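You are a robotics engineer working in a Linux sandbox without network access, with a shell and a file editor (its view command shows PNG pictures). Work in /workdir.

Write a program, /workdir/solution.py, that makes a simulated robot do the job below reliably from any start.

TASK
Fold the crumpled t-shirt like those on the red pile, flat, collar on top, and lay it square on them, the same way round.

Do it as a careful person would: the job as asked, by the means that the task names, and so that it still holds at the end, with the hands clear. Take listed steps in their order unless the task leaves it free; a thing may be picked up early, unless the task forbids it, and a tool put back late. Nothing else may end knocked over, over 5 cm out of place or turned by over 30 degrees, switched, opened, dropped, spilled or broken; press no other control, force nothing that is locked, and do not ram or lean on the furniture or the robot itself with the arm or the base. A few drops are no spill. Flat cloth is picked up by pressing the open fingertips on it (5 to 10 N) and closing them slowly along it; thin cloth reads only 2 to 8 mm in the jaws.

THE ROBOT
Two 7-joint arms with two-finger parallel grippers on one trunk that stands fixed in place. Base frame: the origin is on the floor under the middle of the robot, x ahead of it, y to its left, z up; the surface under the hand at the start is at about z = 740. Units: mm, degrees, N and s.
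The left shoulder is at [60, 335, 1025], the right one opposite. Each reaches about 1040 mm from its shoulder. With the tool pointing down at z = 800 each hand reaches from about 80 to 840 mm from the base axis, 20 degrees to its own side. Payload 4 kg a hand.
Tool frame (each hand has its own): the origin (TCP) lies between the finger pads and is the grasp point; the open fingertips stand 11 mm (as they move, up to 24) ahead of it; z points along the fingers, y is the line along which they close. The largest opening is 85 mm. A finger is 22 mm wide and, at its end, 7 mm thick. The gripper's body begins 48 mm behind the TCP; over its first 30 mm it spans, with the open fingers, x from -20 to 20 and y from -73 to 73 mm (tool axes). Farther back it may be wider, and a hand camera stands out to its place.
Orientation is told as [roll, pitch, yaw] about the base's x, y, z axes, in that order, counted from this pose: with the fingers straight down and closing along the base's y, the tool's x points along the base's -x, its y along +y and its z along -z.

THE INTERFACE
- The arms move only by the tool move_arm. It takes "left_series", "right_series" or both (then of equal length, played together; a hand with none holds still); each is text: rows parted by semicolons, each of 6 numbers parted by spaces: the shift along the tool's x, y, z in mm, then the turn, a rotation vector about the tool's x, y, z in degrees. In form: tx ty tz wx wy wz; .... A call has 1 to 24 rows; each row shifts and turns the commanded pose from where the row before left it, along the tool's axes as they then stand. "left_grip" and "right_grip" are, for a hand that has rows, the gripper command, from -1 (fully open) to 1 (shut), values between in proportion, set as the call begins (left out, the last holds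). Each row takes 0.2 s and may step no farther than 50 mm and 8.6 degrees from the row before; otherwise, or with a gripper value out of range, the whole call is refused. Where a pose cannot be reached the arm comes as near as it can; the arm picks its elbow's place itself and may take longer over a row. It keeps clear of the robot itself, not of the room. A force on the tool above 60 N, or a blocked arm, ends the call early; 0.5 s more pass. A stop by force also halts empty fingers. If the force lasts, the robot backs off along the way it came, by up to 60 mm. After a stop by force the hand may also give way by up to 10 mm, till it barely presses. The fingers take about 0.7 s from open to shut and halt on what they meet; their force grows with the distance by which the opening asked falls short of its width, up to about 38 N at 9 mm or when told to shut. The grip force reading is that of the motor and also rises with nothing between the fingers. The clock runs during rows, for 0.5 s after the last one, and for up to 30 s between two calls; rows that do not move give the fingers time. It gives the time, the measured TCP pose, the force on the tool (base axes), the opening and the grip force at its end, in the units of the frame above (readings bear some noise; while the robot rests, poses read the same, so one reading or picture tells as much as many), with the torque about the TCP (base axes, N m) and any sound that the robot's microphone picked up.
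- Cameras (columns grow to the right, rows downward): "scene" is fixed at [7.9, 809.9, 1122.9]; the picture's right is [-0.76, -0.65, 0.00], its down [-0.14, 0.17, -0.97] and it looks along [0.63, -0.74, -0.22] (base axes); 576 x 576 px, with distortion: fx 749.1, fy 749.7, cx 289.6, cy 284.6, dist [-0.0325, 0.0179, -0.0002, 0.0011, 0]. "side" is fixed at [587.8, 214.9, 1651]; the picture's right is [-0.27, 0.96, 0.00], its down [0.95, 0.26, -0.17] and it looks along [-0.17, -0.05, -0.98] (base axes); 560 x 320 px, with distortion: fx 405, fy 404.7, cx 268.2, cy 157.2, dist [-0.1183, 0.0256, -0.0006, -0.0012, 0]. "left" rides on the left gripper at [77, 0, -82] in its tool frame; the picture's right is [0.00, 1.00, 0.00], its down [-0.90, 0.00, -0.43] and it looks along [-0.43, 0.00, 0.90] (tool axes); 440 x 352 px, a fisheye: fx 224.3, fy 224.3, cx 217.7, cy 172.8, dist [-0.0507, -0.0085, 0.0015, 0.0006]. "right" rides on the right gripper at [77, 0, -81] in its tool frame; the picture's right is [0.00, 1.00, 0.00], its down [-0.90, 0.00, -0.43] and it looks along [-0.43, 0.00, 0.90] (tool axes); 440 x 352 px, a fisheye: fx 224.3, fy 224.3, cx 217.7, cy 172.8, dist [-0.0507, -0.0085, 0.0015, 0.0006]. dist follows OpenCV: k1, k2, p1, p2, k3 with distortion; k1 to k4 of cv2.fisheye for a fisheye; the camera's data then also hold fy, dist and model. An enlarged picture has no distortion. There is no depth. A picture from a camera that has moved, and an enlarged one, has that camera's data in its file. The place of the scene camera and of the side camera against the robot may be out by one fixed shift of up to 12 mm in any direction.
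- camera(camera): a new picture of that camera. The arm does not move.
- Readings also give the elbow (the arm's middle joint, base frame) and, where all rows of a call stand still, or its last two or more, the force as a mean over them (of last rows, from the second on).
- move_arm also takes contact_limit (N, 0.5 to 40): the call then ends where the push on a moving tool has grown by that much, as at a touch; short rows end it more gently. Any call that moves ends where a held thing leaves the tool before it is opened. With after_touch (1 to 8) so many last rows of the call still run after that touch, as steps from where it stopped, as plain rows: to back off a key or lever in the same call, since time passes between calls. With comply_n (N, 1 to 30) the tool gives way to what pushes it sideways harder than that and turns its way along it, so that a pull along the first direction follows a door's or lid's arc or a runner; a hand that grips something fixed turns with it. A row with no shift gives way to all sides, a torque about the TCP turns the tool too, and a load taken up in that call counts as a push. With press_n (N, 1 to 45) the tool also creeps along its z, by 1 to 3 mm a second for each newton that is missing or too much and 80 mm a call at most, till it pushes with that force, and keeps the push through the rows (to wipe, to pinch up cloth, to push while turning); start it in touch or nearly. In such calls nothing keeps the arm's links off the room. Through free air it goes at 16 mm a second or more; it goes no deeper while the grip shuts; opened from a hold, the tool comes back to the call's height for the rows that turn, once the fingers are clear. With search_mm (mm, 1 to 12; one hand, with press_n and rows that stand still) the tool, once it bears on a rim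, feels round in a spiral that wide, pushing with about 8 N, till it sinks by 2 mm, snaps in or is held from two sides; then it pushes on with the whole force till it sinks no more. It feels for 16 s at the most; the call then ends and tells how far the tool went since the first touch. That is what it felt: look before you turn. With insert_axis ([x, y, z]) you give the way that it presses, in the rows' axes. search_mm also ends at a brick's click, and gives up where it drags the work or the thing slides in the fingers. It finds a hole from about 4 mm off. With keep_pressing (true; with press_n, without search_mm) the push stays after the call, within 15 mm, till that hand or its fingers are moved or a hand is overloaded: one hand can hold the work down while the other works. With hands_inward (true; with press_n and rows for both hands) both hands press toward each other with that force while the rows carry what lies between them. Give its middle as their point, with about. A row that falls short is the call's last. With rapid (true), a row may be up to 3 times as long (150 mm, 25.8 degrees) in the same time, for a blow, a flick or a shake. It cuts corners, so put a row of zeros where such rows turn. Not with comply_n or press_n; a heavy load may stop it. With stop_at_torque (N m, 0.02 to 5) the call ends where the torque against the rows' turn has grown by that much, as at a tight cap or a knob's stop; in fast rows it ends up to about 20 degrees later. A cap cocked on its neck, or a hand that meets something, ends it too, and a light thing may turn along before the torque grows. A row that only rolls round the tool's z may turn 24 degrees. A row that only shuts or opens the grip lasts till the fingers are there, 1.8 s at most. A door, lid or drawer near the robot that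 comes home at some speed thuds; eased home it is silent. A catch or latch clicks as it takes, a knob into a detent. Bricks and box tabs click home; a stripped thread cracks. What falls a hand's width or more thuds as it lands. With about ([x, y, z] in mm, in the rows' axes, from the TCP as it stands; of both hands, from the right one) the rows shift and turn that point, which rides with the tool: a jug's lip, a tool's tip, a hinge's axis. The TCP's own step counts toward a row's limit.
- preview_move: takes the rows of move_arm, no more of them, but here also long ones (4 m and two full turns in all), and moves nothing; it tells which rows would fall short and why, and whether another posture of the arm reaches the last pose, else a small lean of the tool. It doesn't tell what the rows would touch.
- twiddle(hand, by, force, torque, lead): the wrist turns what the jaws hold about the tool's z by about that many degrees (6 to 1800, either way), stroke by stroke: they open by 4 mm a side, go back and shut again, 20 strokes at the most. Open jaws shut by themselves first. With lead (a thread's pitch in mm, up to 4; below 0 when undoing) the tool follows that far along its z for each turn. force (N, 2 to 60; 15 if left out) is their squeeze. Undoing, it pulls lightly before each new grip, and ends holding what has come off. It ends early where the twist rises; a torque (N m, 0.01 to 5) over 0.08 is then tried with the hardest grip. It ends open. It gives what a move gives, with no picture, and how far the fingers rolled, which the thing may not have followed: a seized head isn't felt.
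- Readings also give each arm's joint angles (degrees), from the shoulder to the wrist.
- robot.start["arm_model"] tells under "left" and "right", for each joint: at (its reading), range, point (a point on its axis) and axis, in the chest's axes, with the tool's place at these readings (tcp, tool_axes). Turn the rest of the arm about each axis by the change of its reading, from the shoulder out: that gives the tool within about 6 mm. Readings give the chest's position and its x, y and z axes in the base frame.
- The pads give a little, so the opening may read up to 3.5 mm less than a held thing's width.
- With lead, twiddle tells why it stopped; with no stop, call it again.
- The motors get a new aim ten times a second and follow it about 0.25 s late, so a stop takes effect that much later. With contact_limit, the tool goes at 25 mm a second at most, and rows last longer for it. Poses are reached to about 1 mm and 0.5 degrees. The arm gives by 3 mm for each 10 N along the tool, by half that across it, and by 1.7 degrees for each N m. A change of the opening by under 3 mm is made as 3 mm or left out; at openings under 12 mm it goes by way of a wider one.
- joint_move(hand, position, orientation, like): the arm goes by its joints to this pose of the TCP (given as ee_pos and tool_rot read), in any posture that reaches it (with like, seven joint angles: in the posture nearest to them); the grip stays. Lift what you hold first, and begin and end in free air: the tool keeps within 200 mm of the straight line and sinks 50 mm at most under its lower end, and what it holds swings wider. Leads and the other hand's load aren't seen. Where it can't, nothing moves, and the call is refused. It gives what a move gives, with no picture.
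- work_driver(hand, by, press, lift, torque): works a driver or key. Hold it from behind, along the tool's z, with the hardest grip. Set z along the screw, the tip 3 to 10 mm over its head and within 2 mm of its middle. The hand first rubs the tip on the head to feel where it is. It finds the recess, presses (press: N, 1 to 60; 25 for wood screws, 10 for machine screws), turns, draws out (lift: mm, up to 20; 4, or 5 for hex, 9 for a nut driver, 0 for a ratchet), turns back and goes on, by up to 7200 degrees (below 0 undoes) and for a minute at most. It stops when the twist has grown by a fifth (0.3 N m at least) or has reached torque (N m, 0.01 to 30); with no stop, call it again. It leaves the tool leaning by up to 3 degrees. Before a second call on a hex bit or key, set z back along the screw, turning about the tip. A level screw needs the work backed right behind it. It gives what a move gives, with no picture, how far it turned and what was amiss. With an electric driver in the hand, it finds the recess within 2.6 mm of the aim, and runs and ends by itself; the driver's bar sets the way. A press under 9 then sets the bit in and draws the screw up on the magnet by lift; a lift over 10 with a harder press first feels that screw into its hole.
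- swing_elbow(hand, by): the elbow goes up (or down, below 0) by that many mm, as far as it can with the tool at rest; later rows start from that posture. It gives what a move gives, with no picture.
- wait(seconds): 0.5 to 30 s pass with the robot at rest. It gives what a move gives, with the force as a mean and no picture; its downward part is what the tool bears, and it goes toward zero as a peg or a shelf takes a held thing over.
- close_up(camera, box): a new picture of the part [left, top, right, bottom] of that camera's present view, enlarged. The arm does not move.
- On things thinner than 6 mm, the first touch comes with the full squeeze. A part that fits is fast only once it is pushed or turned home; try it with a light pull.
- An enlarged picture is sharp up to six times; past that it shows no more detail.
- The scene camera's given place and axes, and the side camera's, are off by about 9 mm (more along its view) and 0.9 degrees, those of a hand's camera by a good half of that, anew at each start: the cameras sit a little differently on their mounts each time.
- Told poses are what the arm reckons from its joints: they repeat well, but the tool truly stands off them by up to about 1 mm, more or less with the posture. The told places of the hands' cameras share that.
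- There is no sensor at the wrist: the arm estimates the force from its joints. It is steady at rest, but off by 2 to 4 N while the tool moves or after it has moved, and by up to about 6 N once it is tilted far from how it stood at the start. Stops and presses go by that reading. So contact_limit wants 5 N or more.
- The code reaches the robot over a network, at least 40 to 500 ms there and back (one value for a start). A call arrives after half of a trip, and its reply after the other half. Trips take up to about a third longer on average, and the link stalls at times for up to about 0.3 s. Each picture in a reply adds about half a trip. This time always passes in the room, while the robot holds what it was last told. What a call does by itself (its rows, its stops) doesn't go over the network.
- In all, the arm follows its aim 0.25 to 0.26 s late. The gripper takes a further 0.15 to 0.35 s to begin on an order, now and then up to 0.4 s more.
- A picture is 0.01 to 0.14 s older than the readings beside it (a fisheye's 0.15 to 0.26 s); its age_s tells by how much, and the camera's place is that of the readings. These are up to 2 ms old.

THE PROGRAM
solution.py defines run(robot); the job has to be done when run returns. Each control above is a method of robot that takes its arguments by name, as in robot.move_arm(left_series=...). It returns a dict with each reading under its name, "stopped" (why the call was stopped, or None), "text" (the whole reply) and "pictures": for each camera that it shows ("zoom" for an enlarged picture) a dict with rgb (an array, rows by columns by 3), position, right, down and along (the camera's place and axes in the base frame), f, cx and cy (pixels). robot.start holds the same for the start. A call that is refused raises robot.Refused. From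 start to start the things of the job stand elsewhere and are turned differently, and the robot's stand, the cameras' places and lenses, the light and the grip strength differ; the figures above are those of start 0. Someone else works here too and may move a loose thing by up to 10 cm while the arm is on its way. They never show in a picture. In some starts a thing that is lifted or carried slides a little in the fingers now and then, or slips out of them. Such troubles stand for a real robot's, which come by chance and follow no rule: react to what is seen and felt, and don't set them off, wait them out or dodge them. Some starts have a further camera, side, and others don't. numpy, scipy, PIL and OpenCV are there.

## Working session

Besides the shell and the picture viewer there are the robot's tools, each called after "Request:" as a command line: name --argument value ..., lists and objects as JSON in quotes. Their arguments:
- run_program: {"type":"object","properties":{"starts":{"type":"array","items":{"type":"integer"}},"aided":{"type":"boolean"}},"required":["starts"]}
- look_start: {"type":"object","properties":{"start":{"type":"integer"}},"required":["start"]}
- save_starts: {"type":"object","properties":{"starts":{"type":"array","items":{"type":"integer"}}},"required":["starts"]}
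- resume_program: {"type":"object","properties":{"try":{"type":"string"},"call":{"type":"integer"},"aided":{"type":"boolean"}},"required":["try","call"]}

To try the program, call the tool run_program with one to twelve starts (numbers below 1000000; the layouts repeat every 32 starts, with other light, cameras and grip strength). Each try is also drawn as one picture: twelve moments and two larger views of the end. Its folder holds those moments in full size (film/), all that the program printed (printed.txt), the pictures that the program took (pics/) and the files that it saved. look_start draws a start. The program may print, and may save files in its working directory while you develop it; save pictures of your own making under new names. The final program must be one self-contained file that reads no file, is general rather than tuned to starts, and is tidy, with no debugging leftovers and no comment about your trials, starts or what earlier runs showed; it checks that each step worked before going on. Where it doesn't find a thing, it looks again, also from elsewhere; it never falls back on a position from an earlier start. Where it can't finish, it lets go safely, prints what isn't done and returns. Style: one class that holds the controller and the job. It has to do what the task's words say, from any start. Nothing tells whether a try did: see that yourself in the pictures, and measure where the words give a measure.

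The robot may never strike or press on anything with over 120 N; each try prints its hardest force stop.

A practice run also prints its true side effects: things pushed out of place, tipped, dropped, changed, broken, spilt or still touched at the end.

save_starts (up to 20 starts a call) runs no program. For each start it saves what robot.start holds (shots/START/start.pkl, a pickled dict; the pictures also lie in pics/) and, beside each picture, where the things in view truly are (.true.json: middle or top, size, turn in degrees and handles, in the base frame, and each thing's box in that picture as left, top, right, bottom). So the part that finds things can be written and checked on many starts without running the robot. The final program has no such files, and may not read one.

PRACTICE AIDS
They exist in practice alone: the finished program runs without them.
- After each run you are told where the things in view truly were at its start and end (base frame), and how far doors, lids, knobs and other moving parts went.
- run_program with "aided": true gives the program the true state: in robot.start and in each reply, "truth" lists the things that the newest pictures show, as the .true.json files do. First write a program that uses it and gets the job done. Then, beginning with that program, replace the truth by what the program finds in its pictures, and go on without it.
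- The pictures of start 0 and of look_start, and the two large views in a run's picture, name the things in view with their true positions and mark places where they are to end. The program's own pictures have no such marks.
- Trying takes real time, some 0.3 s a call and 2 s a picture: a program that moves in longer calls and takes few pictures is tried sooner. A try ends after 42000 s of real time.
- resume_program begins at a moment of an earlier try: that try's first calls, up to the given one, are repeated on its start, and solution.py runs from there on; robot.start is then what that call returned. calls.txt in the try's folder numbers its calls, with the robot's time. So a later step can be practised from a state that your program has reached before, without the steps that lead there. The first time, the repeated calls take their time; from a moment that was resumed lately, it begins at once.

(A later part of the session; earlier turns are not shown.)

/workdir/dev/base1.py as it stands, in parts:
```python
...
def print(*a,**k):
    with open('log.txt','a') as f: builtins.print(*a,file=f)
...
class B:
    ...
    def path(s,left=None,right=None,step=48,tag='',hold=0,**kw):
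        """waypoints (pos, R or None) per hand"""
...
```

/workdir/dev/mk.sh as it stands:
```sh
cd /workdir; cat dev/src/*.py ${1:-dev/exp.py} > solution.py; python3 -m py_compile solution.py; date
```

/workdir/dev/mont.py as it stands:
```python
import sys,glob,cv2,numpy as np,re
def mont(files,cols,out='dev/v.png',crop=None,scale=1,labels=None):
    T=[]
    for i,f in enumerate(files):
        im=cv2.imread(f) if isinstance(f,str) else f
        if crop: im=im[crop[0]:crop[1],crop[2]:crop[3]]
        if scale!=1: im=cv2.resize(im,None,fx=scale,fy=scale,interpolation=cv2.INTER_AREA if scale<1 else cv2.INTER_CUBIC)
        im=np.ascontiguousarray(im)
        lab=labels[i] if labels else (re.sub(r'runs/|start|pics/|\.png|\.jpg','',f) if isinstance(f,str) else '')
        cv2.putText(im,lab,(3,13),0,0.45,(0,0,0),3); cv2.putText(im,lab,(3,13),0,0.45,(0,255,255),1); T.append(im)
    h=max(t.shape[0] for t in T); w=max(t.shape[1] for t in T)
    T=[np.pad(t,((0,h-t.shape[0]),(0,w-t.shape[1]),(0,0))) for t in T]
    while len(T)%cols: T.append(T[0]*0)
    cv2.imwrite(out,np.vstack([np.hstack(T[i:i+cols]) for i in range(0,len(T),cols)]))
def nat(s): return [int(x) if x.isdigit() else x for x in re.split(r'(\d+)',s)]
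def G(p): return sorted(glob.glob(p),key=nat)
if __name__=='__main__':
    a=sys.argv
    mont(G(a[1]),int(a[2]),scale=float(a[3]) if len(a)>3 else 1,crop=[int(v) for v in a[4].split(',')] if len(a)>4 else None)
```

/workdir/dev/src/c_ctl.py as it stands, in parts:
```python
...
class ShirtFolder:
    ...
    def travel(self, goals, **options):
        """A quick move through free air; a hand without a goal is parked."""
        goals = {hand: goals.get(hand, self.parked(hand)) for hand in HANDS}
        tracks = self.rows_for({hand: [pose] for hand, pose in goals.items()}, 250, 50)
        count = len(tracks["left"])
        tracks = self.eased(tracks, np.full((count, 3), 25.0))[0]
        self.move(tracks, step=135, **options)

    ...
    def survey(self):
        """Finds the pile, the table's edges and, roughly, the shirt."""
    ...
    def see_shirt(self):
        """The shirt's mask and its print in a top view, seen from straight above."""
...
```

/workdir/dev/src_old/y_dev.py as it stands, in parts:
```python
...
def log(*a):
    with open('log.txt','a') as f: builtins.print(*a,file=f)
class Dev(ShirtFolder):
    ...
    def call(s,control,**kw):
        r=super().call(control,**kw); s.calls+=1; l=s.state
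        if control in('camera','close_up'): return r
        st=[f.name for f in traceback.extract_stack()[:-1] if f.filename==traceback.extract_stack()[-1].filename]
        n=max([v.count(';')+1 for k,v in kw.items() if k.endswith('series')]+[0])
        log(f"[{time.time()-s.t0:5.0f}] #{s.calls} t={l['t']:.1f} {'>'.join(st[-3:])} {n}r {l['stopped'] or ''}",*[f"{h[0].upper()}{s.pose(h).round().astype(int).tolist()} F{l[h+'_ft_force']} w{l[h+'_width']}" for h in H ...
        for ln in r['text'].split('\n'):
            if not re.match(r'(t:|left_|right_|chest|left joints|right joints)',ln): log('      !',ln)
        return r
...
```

```bash
cd /workdir; for s in 0 2 4 5 7 8 9 11; do echo "== $s"; grep -v '^      plan' runs/016_start$s/log.txt | grep -B3 -m2 '\* trouble' | cut -c1-330; done
```

```text
== 0
[ 1943] #93 t=242.6 pinch>pinch>grip 1r  L[359, 438, 742, 5, 4, 0] F[0.9, -2.3, 9.9] w4.7 R[375, 218, 742, 4, 0, 0] F[-1.1, 0.8, 3.6] w2.3
[ 2013] #94 t=249.0 open_out>lay_by_hem>lay_down 24r  L[754, -156, 1164, 7, 16, -63] F[-4.2, -6.7, 0.5] w3.1 R[705, -398, 1172, -6, 17, -21] F[-0.7, 9.1, 0.9] w2.3
      ! left hand out of reach, approached as far as the arm can: row 22 (row 22: joint 1 at its end (1 is at the shoulder); short by 39.0 mm and 4.0 degrees)
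  * trouble the right hand fell short
--
[ 2034] #96 t=251.9 open_out>let_go 1r  R[705, -398, 1172, -6, 17, -21] F[-0.8, 1.0, 0.0] w44.7
[ 2042] #97 t=253.1 open_out>let_go>travel 4r  L[760, -147, 1169, 7, 17, -63] F[-2.7, 1.4, 0.5] w3.1 R[622, -447, 1148, -12, 13, -16] F[-0.8, 0.7, -0.2] w44.7
      ! left hand out of reach, approached as far as the arm can: row 1 (row 1: joint 1 at its end (1 is at the shoulder); short by 5.0 mm and 0.0 degrees)
  * trouble the left hand fell short
== 2
[  360] #37 t=68.0 open_out>draw_out>lay_down 24r  L[497, 146, 962, 60, 3, -5] F[0.1, -0.1, 0.4] w2.2
[  401] #38 t=70.1 open_out>draw_out>lay_down 8r  L[538, 41, 849, 61, 3, -4] F[-0.8, 0.2, 0.2] w2.2
      ! left hand out of reach, approached as far as the arm can: row 4 (row 4: joint 1 at its end (1 is at the shoulder); short by 27.0 mm and 0.0 degrees)
  * trouble the left hand fell short
--
[  472] #41 t=73.6 open_out>let_go>travel 1r  L[539, 42, 890, 61, 2, -5] F[0.3, -0.7, -0.5] w2.2 R[380, -620, 1069, -30, 0, 0] F[0.0, -0.4, 2.5] w44.8
[  587] #42 t=80.2 open_out>let_go>lay_down 24r  L[536, 43, 849, 60, 3, -4] F[-1.1, -0.7, 1.2] w2.2
      ! left hand out of reach, approached as far as the arm can: row 24 (row 24: joint 1 at its end (1 is at the shoulder); short by 29.0 mm and 0.0 degrees)
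  * trouble the left hand fell short
== 4
[  338] #37 t=66.4 open_out>draw_out>lay_down 24r  L[465, 81, 928, 46, 5, -4] F[1.9, -0.8, -2.5] w2.4
[  366] #38 t=68.2 open_out>draw_out>lay_down 7r  L[477, 31, 880, 46, 4, -4] F[-0.1, 1.4, -0.9] w2.4
      ! left hand out of reach, approached as far as the arm can: row 2 (row 2: joint 1 at its end (1 is at the shoulder); short by 23.0 mm and 0.0 degrees)
  * trouble the left hand fell short
--
[  422] #41 t=71.3 open_out>let_go>travel 1r  L[476, 32, 921, 46, 4, -4] F[-0.2, 0.6, -1.0] w2.4 R[380, -620, 1070, -30, 0, 0] F[0.2, 3.0, 0.4] w45.2
[  526] #42 t=77.8 open_out>let_go>lay_down 24r  L[476, 35, 881, 46, 4, -4] F[-0.8, 0.8, -0.5] w2.4
      ! left hand out of reach, approached as far as the arm can: row 23 (row 23: joint 1 at its end (1 is at the shoulder); short by 24.0 mm and 0.0 degrees)
  * trouble the left hand fell short
== 5
[  785] #52 t=96.0 open_out>spread>lay_down 2r  L[692, 388, 810, -87, 0, 0] F[-1.0, 1.2, 0.4] w32.0 R[693, -49, 810, -81, 2, 0] F[-0.3, 0.2, 0.6] w31.5
[  788] #53 t=100.2 look>look>travel 8r  L[510, 185, 1180, -18, 18, 0] F[-0.2, 1.0, -1.5] w84.8 R[393, -601, 1062, -32, 0, 0] F[0.5, -0.3, 1.2] w85.2
      ! right hand out of reach, approached as far as the arm can: row 6 (row 6: joint 1 at its end (1 is at the shoulder); short by 24.0 mm and 2.0 degrees)
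  * trouble the right hand fell short
--
[  791] #55 t=103.4 let_go 1r  L[510, 185, 1180, -18, 18, 0] F[0.0, 1.0, -1.5] w44.8
[  791] #56 t=104.8 look>look>travel 3r  L[510, 185, 1180, -18, 18, 0] F[0.1, 1.0, -1.5] w84.8 R[391, -603, 1063, -31, 1, 0] F[-0.4, -1.7, 0.8] w85.2
      ! right hand out of reach, approached as far as the arm can: row 1 (row 1: joint 1 at its end (1 is at the shoulder); short by 22.0 mm and 1.0 degrees)
  * trouble the right hand fell short
== 7
[ 1536] #82 t=210.2 pinch>pinch>grip 1r  L[331, 542, 742, 9, 0, 0] F[1.1, -1.8, 7.8] w3.3 R[371, 283, 743, 9, 7, 1] F[-1.1, 0.1, 3.0] w3.9
[ 1615] #83 t=216.9 open_out>lay_by_hem>lay_down 24r  L[789, -47, 1166, 13, 17, -49] F[-1.0, -4.2, 1.8] w3.3 R[713, -312, 1176, -10, 23, 1] F[-1.1, 3.6, -1.4] w2.1
      ! left hand out of reach, approached as far as the arm can: row 22 (row 22: joint 1 at its end (1 is at the shoulder); short by 24.0 mm and 2.0 degrees)
  * trouble the right hand fell short
--
[ 1641] #85 t=220.2 open_out>let_go 1r  R[713, -311, 1176, -10, 22, 1] F[-2.5, -0.2, -0.8] w44.7
[ 1651] #86 t=221.5 open_out>let_go>travel 4r  L[790, -44, 1168, 13, 18, -49] F[1.3, 0.0, 0.6] w3.3 R[630, -343, 1150, -16, 17, 0] F[-1.0, 0.1, 0.0] w44.7
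      ! left hand out of reach, approached as far as the arm can: row 1 (row 1: joint 1 at its end (1 is at the shoulder); short by 8.0 mm and 0.0 degrees)
  * trouble the left hand fell short
== 8
[  333] #37 t=61.2 open_out>draw_out>lay_down 24r  L[460, 113, 963, 59, 3, -5] F[-0.5, -1.0, 0.4] w1.6
[  365] #38 t=63.2 open_out>draw_out>lay_down 8r  L[475, 32, 880, 59, 2, -5] F[-1.6, -1.1, 0.8] w1.6
      ! left hand out of reach, approached as far as the arm can: row 3 (row 3: joint 1 at its end (1 is at the shoulder); short by 23.0 mm and 0.0 degrees)
  * trouble the left hand fell short
--
[  413] #41 t=66.2 open_out>let_go>travel 1r  L[475, 32, 920, 59, 2, -5] F[-2.1, -1.0, -0.4] w1.6 R[380, -620, 1070, -30, 0, 0] F[-0.8, 1.0, -0.1] w44.8
[  518] #42 t=72.3 open_out>let_go>lay_down 24r  L[475, 32, 880, 58, 2, -5] F[-0.9, -1.9, 0.8] w1.6
      ! left hand out of reach, approached as far as the arm can: row 23 (row 23: joint 1 at its end (1 is at the shoulder); short by 22.0 mm and 0.0 degrees)
  * trouble the left hand fell short
== 9
[ 1969] #103 t=249.2 turn_over>lay_down>grip 1r  L[441, -187, 745, -20, -9, 8] F[-0.3, 2.1, 1.8] w31.8 R[666, -378, 745, -15, 12, 12] F[0.9, -0.6, -1.5] w31.8
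[ 1983] #104 t=250.4 open_out>turn_over>lay_down 2r  L[439, -190, 767, -21, -9, 7] F[-1.8, 4.3, 0.2] w31.8 R[663, -381, 777, -14, 12, 10] F[0.7, -1.8, -1.5] w31.8
      ! left hand out of reach, approached as far as the arm can: row 1 (row 1: the arm would meet the other arm; short by 12.0 mm and 1.0 degrees)
  * trouble the left hand fell short
[ 1992] #105 t=251.9 open_out>let_go>grip 1r  L[438, -190, 765, -21, -9, 7] F[-1.1, 4.0, 0.1] w44.8 R[663, -382, 777, -14, 12, 10] F[0.6, -1.8, -1.7] w45.1
[ 1993] #106 t=253.1 open_out>let_go 2r  L[438, -189, 792, -21, -9, 7] F[-1.5, 2.8, -0.5] w44.8 R[663, -381, 808, -14, 12, 10] F[-1.0, -1.1, -0.7] w45.1
      ! left hand out of reach, approached as far as the arm can: row 1 (row 1: the arm would meet the other arm; short by 4.0 mm and 0.0 degrees)
  * trouble the left hand fell short
== 11
      ! left hand out of reach, approached as far as the arm can: row 24 (row 24: joint 1 at its end (1 is at the shoulder); short by 4.0 mm and 0.0 degrees)
[  405] #38 t=66.9 open_out>draw_out>lay_down 8r  L[419, 25, 932, -119, -2, 5] F[0.8, 1.8, 0.1] w1.9
      ! left hand out of reach, approached as far as the arm can: row 1 (row 1: joint 1 at its end (1 is at the shoulder); short by 23.0 mm and 0.0 degrees)
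  * trouble the left hand fell short
--
[  457] #41 t=69.9 open_out>let_go>travel 1r  L[419, 26, 973, -119, -2, 5] F[-0.8, -0.2, 0.0] w1.9 R[380, -620, 1070, -30, 0, 0] F[0.7, -0.3, -0.3] w45.2
[  543] #42 t=75.7 open_out>let_go>lay_down 24r  L[420, 24, 933, -119, -2, 6] F[-0.6, 1.6, -0.8] w1.9
      ! left hand out of reach, approached as far as the arm can: row 20 (row 20: joint 1 at its end (1 is at the shoulder); short by 48.0 mm and 1.0 degrees)
  * trouble the left hand fell short
```

```bash
cd /workdir; python3 - <<'E'
import pickle,glob,numpy as np
np.set_printoptions(suppress=True,precision=1,linewidth=200)
fs=sorted(glob.glob('shots/*/start.pkl')); print(len(fs))
for f in fs[:1]:
    s=pickle.load(open(f,'rb')); print(f,[k for k in s])
    for h in('left','right'):
        m=s['arm_model'][h]
        print(h,{k:v for k,v in m.items() if k!='joints'})
        for j in m['joints']: print('  ',j)
for f in fs:
    s=pickle.load(open(f,'rb'))
    print(f,s.get('chest position'),[j['range'] for j in s['arm_model']['left']['joints']][:2],s['arm_model']['left']['joints'][1]['point'])
E
cat dev/kin.py; grep -h '^      !' runs/016_*/log.txt | sed -E 's/row [0-9]+//g; s/short by.*//' | sort | uniq -c | sort -rn | head -30
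```

```text
32
shots/0/start.pkl ['stopped', 'text', 't', 'left_ee_pos', 'left_tool_rot', 'left_ft_force', 'left_wrist_torque', 'left_width', 'left_grasp_force', 'left_joint angles', 'left_elbow', 'right_ee_pos', 'right_tool_rot', 'right_ft_force', 'right_wrist_torque', 'right_width', 'right_grasp_force', 'right_joint angles', 'right_elbow', 'chest position', 'chest axes', 'pictures', 'arm_model']
left {'at': [3.43, 14.35, 43.55, 82.41, -9.84, 87.13, -140.31], 'range': [[-175.0, 175.0], [-126.0, 126.0], [-175.0, 175.0], [2.0, 145.0], [-175.0, 175.0], [-117.0, 117.0], [-175.0, 175.0]], 'point': [[60.0, 330.0, -128.4], [60.3, 335.4, 0.0], [112.8, 338.6, 203.8], [168.8, 330.6, 406.5], [332.9, 458.8, 395.0], [414.4, 526.2, 389.7], [414.5, 526.1, 222.2]], 'axis': [[0.0, 0.0, -1.0], [0.0598, 0.9982, 0.0], [0.2475, -0.0148, 0.9688], [-0.6229, 0.7634, 0.1708], [0.7683, 0.6381, -0.0501], [-0.6389, 0.7693, 0.0002], [-0.0001, 0.0001, -1.0]], 'slides': [False, False, False, False, False, False, False], 'tcp': [414.5, 526.1, 80.2], 'tool_axes': [[-1.0, -0.0004, 0.0001], [-0.0004, 1.0, 0.0001], [-0.0001, 0.0001, -1.0]]}
class Arm:
    def __init__(s,start,h):
        m=start['arm_model'][h]; s.at=np.radians(m['at']); s.rng=np.radians(m['range'])
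        c=np.array(start['chest position']); A=np.array(start['chest axes']).T
        s.pt=np.array(m['point'])@A.T+c; s.ax=np.array(m['axis'])@A.T; s.ax/=np.linalg.norm(s.ax,axis=1)[:,None]
        s.tcp=A@np.array(m['tcp'])+c; s.R=A@np.array(m['tool_axes']).T
    def fk(s,q):
        R=np.eye(3); t=np.zeros(3); P=[];Ax=[]
        for i in range(7):
            p=R@s.pt[i]+t; a=R@s.ax[i]; P.append(p); Ax.append(a)
            Q=cv2.Rodrigues(a*(q[i]-s.at[i]))[0]; R=Q@R; t=Q@(t-p)+p
        return R@s.tcp+t,R@s.R,np.array(P),np.array(Ax)
    def ik(s,p,R,q,it=60):
        q=np.array(q,float)
        for _ in range(it):
            x,Rx,P,A=s.fk(q); e=np.r_[(p-x)/300,cv2.Rodrigues(R@Rx.T)[0].ravel()]
            if np.linalg.norm(e)<1e-3: break
            J=np.vstack([np.cross(A,x-P).T/300,A.T])
            dq=J.T@np.linalg.solve(J@J.T+1e-3*np.eye(6),e); dq*=min(1,0.3/np.abs(dq).max())
            q=np.clip(q+dq,s.rng[:,0],s.rng[:,1])
        return q,np.linalg.norm(e)*300
     68       ! left hand out of reach, approached as far as the arm can:  (: joint 1 at its end (1 is at the shoulder); 
      3       ! right hand out of reach, approached as far as the arm can:  (: joint 1 at its end (1 is at the shoulder); 
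      3       ! left hand out of reach, approached as far as the arm can:  (: the arm would meet the other arm; 
      2       ! heard: thudTraceback (most recent call last):
  File "<stdin>", line 9, in <module>
KeyError: 'joints'
```

```bash
cd /workdir; python3 - <<'E'
import sys; sys.path.insert(0,'dev')
from mont import *
fs=G('runs/016_start0/c*.png')+G('runs/016_start5/c*.png')+G('runs/016_start7/c*.png')+G('runs/016_start9/c*.png')
print(len(fs)); mont(fs,6,scale=0.85)
E
```

```text
19
```

View /workdir/dev/v.png

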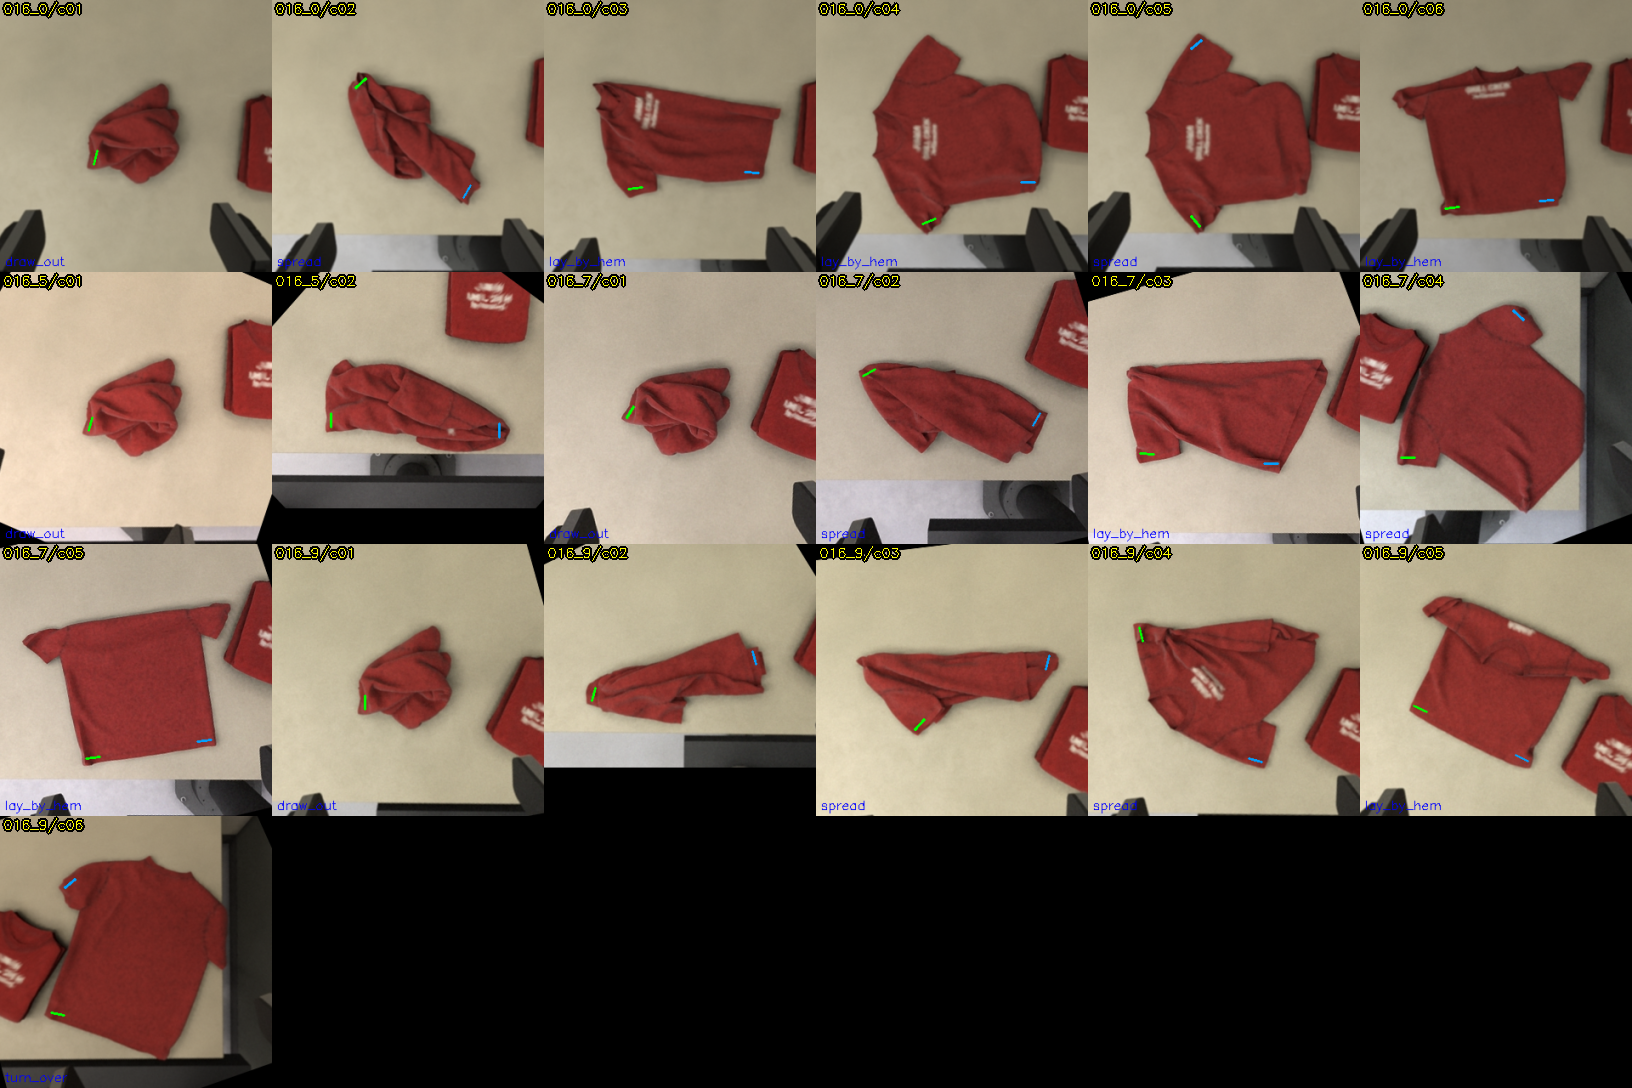

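```bash
cd /workdir; python3 - <<'E'
s=open('dev/src/y_dev.py').read()
s=s.replace("""w{l[h+'_width']}" for h""","""w{l[h+'_width']} q{np.round(l[h+'_joint angles']).astype(int).tolist()}".replace(', ',',') for h""")
open('dev/src/y_dev.py','w').write(s)
E
cat > dev/exp.py <<'E'
@guarded
def run(robot):
    b=Dev(robot); b.survey(); b.see_shirt()
    b.travel({'left':np.array([454,61,833,-120,0,0.])})
    for p in ([454,0,900,-120,0,0.],[454,-100,900,-90,0,0.],[600,-200,1100,0,20,0.]):
        try: b.travel({'left':np.array(p)})
        except Trouble as t: log(t)
E
sh dev/mk.sh; for s in 3 10; do echo == $s;  grep -v '^      plan' runs/016_start$s/log.txt | grep -B7 -m2 '\* trouble' | cut -c1-300; done
```

```text
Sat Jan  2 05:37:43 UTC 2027
== 3
[ 1064] #68 t=124.4 pinch>pinch>travel 8r  L[633, 482, 831, -60, 0, 0] F[0.5, -0.7, 0.8] w32.0 R[372, 212, 832, 0, 0, 0] F[0.5, -0.2, -1.8] w31.7
[ 1073] #69 t=126.1 spread>pinch>pinch 2r  L[634, 483, 760, -60, 0, 0] F[0.9, 0.1, 1.2] w32.0 R[369, 212, 759, 0, 0, 0] F[2.0, 0.9, -3.1] w31.7
[ 1087] #70 t=127.5 pinch>pinch>touch_down 3r  L[634, 483, 742, -60, 0, 0] F[0.7, 1.2, 6.7] w32.3 R[369, 213, 742, 0, 0, 0] F[1.5, -2.6, 2.6] w32.0
[ 1180] #71 t=133.1 pinch>pinch>grip 1r  L[635, 483, 744, -60, 0, 1] F[1.9, -0.9, 7.8] w3.2 R[369, 214, 744, 0, 0, 0] F[1.6, -0.8, 2.9] w3.8
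[ 1237] #72 t=137.0 open_out>spread 13r  L[353, 526, 1094, -36, 0, -1] F[2.9, -0.5, -0.1] w3.2 R[228, 188, 1093, 24, 0, 0] F[1.7, -0.1, -2.1] w3.5
[ 1270] #73 t=139.6 open_out>spread 2r  L[367, 574, 1097, -35, 0, 0] F[-0.9, -2.6, 1.1] w3.2 R[211, 142, 1097, 25, 0, 0] F[2.1, 5.0, -2.5] w3.5
[ 1338] #74 t=143.2 open_out>spread>lay_down 13r stopped in row 13 (right hand): the force on the tool passed its limit at 88 N (the readin L[709, 442, 747, -35, 0, 1] F[0.2, 0.5, 1.7] w3.2 R[557, 28, 754, 24, -1, 0] F[2.1, -1.2, -2.5] w3.5
  * trouble the arm stopped in row 13 (right hand): the force on the tool passed its limit at 88 N (the readings are from after the stop); the commanded pose is now the measured one
--
[ 1634] #103 t=184.8 pinch>touch_down>touch_down 2r  L[556, 439, 743, -60, 0, 0] F[-0.5, -1.2, 7.8] w32.3
[ 1654] #104 t=186.2 pinch>touch_down>touch_down 3r stopped in row 2 (right hand): the force on the tool changed by as much as was asked; the  R[484, -67, 762, 30, 0, 1] F[-0.6, 0.0, 3.6] w32.3
[ 1687] #105 t=188.2 pinch>pinch>grip 1r  L[557, 439, 745, -60, 0, 0] F[1.3, 1.3, 5.2] w4.8 R[484, -66, 764, 30, 0, 0] F[-0.7, 1.1, 6.8] w0.0
[ 1711] #106 t=189.4 spread>pinch>pinch 1r  R[485, -72, 763, 30, 0, 0] F[2.4, 0.1, 8.4] w32.3
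[ 1736] #107 t=190.7 pinch>pinch>touch_down 3r stopped in row 2 (right hand): the force on the tool changed by as much as was asked; the  R[484, -69, 761, 30, 0, 0] F[-1.1, -0.6, 1.9] w33.3
[ 1761] #108 t=192.1 pinch>pinch>grip 1r  R[486, -69, 763, 30, 0, 1] F[1.3, -2.6, 7.1] w0.0
[ 1804] #109 t=195.1 pinch>pinch>grip 1r  L[557, 439, 744, -60, 0, 0] F[0.5, 0.8, 2.2] w31.7 R[487, -69, 764, 30, 0, 1] F[1.8, -0.9, 2.8] w32.0
  * trouble a pinch missed the cloth
== 10
[ 2397] #139 t=293.3 look>look>travel 8r  L[418, 72, 1180, -36, 18, 0] F[-0.7, -1.5, 0.5] w85.2 R[379, -586, 1070, -30, 0, 0] F[-3.6, -0.3, 0.7] w85.2
[ 2400] #142 t=296.9 look>look>travel 8r  L[381, 620, 1069, 30, 0, 0] F[-1.3, -1.2, -0.6] w85.2 R[549, -287, 1180, 6, 18, 0] F[-2.9, 0.2, -1.3] w85.2
[ 2403] #145 t=300.5 look>look>travel 8r  L[418, 71, 1180, -36, 18, 0] F[-0.8, -0.7, 0.6] w85.2 R[380, -586, 1070, -30, 0, 0] F[-2.1, -0.9, -0.2] w85.2
[ 2406] #148 t=303.9 look>look>travel 8r  L[381, 621, 1070, 30, 0, 0] F[0.6, 0.1, 1.4] w85.2 R[550, -288, 1181, 5, 18, 0] F[-1.2, 1.3, -0.6] w85.2
[ 2409] #151 t=307.5 look>look>travel 8r  L[420, 71, 1180, -36, 18, 0] F[0.5, -0.4, 0.0] w85.2 R[380, -588, 1071, -30, 0, 0] F[-1.2, -0.4, -0.3] w85.2
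[ 2412] #154 t=311.1 look>look>travel 8r  L[378, 621, 1069, 30, 0, 0] F[0.2, -0.6, 0.2] w85.2 R[550, -287, 1179, 5, 18, 0] F[-2.1, 0.8, -0.9] w85.2
[ 2416] #157 t=314.6 look>look>travel 8r  L[417, 72, 1180, -36, 18, 0] F[0.2, -1.4, 1.3] w85.2 R[379, -587, 1069, -30, 0, 0] F[-1.8, 0.0, -2.1] w85.2
  * trouble the shirt wasn't found on the table
--
[ 3054] #207 t=418.5 spread>pinch>pinch 2r  L[626, -60, 761, 60, 0, 0] F[-0.5, -0.7, -0.4] w31.9 R[511, -392, 761, 30, 0, 0] F[-0.5, 1.4, 0.4] w31.9
[ 3067] #208 t=420.1 pinch>pinch>touch_down 3r  L[627, -59, 744, 60, 0, 0] F[-0.4, -0.7, 6.6] w32.4 R[511, -392, 742, 30, 0, 0] F[-2.7, 1.4, 5.8] w31.9
[ 3146] #209 t=425.9 pinch>pinch>grip 1r  L[628, -60, 746, 60, 0, 0] F[0.8, -1.5, 7.6] w6.7 R[512, -393, 743, 30, 0, 0] F[-2.7, 0.8, 7.2] w3.6
[ 3259] #210 t=430.8 open_out>spread 20r  L[325, 564, 1094, 69, -1, 0] F[-0.1, -1.6, -0.5] w6.0 R[269, 235, 1094, 39, 2, 2] F[-1.9, -0.1, -0.3] w3.1
[ 3346] #211 t=434.1 open_out>spread 2r  L[337, 625, 1098, 69, 1, 0] F[-2.4, -4.5, -0.2] w6.0 R[257, 172, 1097, 39, 0, 0] F[-0.5, 4.0, 0.2] w3.1
[ 3438] #212 t=437.9 open_out>spread>lay_down 13r stopped in row 13 (right hand): the force on the tool passed its limit at 377 N (the readi L[693, 550, 747, 69, 0, 0] F[0.0, -0.5, 2.9] w6.0 R[621, 120, 764, 39, 1, 0] F[-5.0, -0.1, 20.1] w3.1
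      ! heard: thud
  * trouble the arm stopped in row 13 (right hand): the force on the tool passed its limit at 377 N (the readings are from after the stop); the commanded pose is now the measured one
```

Request:
run_program --starts '[1,5]' --aided true

```text
start 1: the program ran to its end; ended at 53 s after 36 calls; force stops 0; side effects: none; picture: runs/017_start1/film.png
truly, at the start (base frame, mm): red kids t-shirt middle [451.0, -53.0, 766.0], its own corners (two of the hem, then the upper outer ends) [[467.0, -63.0, 741.0], [445.0, 0.0, 741.0], [430.0, 40.0, 745.0], [502.0, -138.0, 741.0]], the middle of its top edge [472.0, 60.0, 741.0], 24% lying open; folded kids t-shirt middle [396.0, -361.0, 771.0], turned -109.0 degrees; folded kids t-shirt middle [406.0, -359.0, 750.0], turned -112.0 degrees
truly, at the end (base frame, mm): red kids t-shirt middle [451.0, -53.0, 766.0], its own corners (two of the hem, then the upper outer ends) [[467.0, -63.0, 741.0], [445.0, 0.0, 741.0], [430.0, 40.0, 745.0], [502.0, -138.0, 741.0]], the middle of its top edge [472.0, 60.0, 741.0], 24% lying open; folded kids t-shirt middle [396.0, -361.0, 771.0], turned -109.0 degrees; folded kids t-shirt middle [406.0, -359.0, 750.0], turned -112.0 degrees

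start 5: the program ran to its end; ended at 54 s after 36 calls; force stops 0; side effects: none; picture: runs/017_start5/film.png
truly, at the start (base frame, mm): red kids t-shirt middle [516.0, 113.0, 766.0], its own corners (two of the hem, then the upper outer ends) [[534.0, 110.0, 741.0], [491.0, 161.0, 741.0], [464.0, 193.0, 745.0], [593.0, 52.0, 741.0]], the middle of its top edge [496.0, 227.0, 741.0], 24% lying open; folded kids t-shirt middle [599.0, -186.0, 771.0], turned -93.0 degrees; folded kids t-shirt middle [609.0, -186.0, 750.0], turned -96.0 degrees
truly, at the end (base frame, mm): red kids t-shirt middle [516.0, 113.0, 766.0], its own corners (two of the hem, then the upper outer ends) [[534.0, 110.0, 741.0], [491.0, 161.0, 741.0], [464.0, 193.0, 745.0], [593.0, 52.0, 741.0]], the middle of its top edge [496.0, 227.0, 741.0], 24% lying open; folded kids t-shirt middle [599.0, -186.0, 771.0], turned -93.0 degrees; folded kids t-shirt middle [609.0, -186.0, 750.0], turned -96.0 degrees
```

```bash
cd /workdir; cat runs/017_start1/log.txt | cut -c1-300; python3 - <<'E'
import sys; sys.path.insert(0,'dev')
from mont import *
fs=G('runs/016_start3/c*.png')[:10]+G('runs/016_start10/c*.png')[:14]+G('runs/016_start6/c*.png')[:6]
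print(len(fs)); mont(fs,6,scale=0.85)
E
```

```text
[    5] #1 t=8.8 survey>home 0r  L[400,280,1190,0,28,0] F[1.8,-1.8,-1.6] w85.2 q[6,-16,-5,95,4,74,-12]
[    9] #2 t=17.2 survey>home 0r  R[400,-280,1190,0,28,0] F[0.3,0.3,-0.6] w85.2 q[7,-16,-5,95,4,74,-12]
[   10] #3 t=18.3 survey 0r 
[   14] #6 t=21.8 look>look>travel 6r  L[380,619,1069,30,0,0] F[1.3,-1.6,-1.9] w85.2 q[-20,17,32,80,-9,86,21] R[352,-354,1180,-4,18,0] F[0.1,-0.4,-1.2] w85.2 q[4,-16,6,93,2,85,-2]
[   17] #9 t=25.1 look>look>travel 10r  L[313,-187,1181,-134,23,15] F[-0.2,-0.6,-0.8] w85.2 q[39,24,-24,54,-9,83,78] R[380,-620,1069,-30,0,0] F[-0.7,1.1,-0.9] w85.2 q[-19,18,33,79,-10,86,22]
[   20] #12 t=28.3 look>look>travel 6r  L[312,-186,1179,-64,34,0] F[2.0,-0.9,-1.3] w85.2 q[90,11,35,76,-11,62,8] R[380,-620,1070,-30,0,0] F[0.1,1.4,-0.4] w85.2 q[-19,17,33,79,-9,86,21]
[   22] #15 t=30.8 look>look>travel 6r  L[312,-188,1180,6,24,-15] F[0.5,0.4,-0.3] w85.2 q[110,32,75,57,-21,85,-58] R[380,-620,1070,-30,0,0] F[0.6,1.1,-0.6] w85.2 q[-19,17,33,79,-9,86,22]
[   25] #18 t=35.0 look>look>travel 10r  L[378,621,1071,30,0,0] F[2.0,-1.4,-0.7] w85.2 q[132,-16,176,78,1,86,15] R[350,-357,1181,-74,18,0] F[0.0,0.4,-0.2] w85.2 q[-12,-5,-23,84,16,99,-83]
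[   28] #21 t=37.4 look>look>travel 6r  L[380,620,1071,30,0,0] F[1.4,-1.4,0.1] w85.2 q[125,-16,167,79,4,85,12] R[351,-357,1180,-4,18,0] F[-1.0,1.2,-1.0] w85.2 q[45,-21,28,94,16,88,-20]
[   30] #24 t=39.8 look>look>travel 6r  L[380,620,1070,30,0,0] F[0.3,-0.2,-1.0] w85.2 q[119,-17,158,79,6,85,9] R[351,-357,1180,66,18,0] F[-0.6,2.0,-0.4] w85.2 q[83,-34,55,86,17,99,41]
[   32] #27 t=42.1 look>look>travel 6r  L[380,620,1069,30,0,0] F[1.0,-1.0,-1.1] w85.2 q[114,-18,150,79,9,85,7] R[351,-356,1181,-4,18,0] F[-1.0,1.4,0.2] w85.2 q[36,-20,24,94,12,87,-15]
[   34] #30 t=44.3 look>look>travel 6r  L[380,620,1070,30,0,0] F[0.2,0.1,1.3] w85.2 q[113,-18,150,79,9,85,7] R[402,-77,1179,37,18,0] F[-0.1,0.9,-0.9] w85.2 q[47,2,11,78,-1,82,2]
   truth {'centre': [451.0, -53.0, 766.0], 'top_z': 813.0, 'own_corners': [[467.0, -63.0, 741.0], [445.0, 0.0, 741.0], [430.0, 40.0, 745.0], [502.0, -138.0, 741.0]], 'lies_open': 0.24, 'neck': [472.0, 60.0, 741.0]}
  * SEE 1 at call 32
[   38] #33 t=48.1 travel 9r  L[454,61,836,-120,0,0] F[1.5,0.2,-1.5] w85.2 q[175,-51,115,98,51,66,45] R[378,-620,1070,-30,0,0] F[0.6,1.1,0.4] w85.2 q[-4,21,57,80,-18,88,30]
[   39] #34 t=50.8 travel 1r  L[454,34,865,-120,0,0] F[0.4,-1.1,-1.3] w85.2 q[176,-66,91,92,66,88,33] R[380,-620,1071,-30,0,0] F[0.0,0.8,-0.6] w85.2 q[-4,21,57,80,-18,88,30]
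      ! left hand out of reach, approached as far as the arm can: row 1 (row 1: joint 1 at its end (1 is at the shoulder); short by 49.0 mm and 0.0 degrees)
the left hand fell short
[   40] #35 t=51.8 travel 2r  L[454,32,865,-119,1,0] F[1.9,-2.0,0.9] w85.2 q[175,-63,95,92,62,84,35] R[380,-620,1071,-30,0,0] F[0.0,0.6,-0.7] w85.2 q[-4,21,57,80,-18,88,30]
      ! left hand out of reach, approached as far as the arm can: row 1 (row 1: joint 1 at its end (1 is at the shoulder); short by 69.0 mm and 15.0 degrees)
the left hand fell short
[   41] #36 t=52.9 travel 6r  L[460,27,872,-116,1,0] F[0.7,0.8,-1.2] w85.2 q[176,-64,93,91,64,86,31] R[380,-620,1070,-30,0,0] F[-0.1,1.3,-1.0] w85.2 q[-5,21,57,80,-18,88,30]
      ! left hand out of reach, approached as far as the arm can: row 1 (row 1: joint 1 at its end (1 is at the shoulder); short by 49.0 mm and 16.0 degrees)
the left hand fell short
30
```

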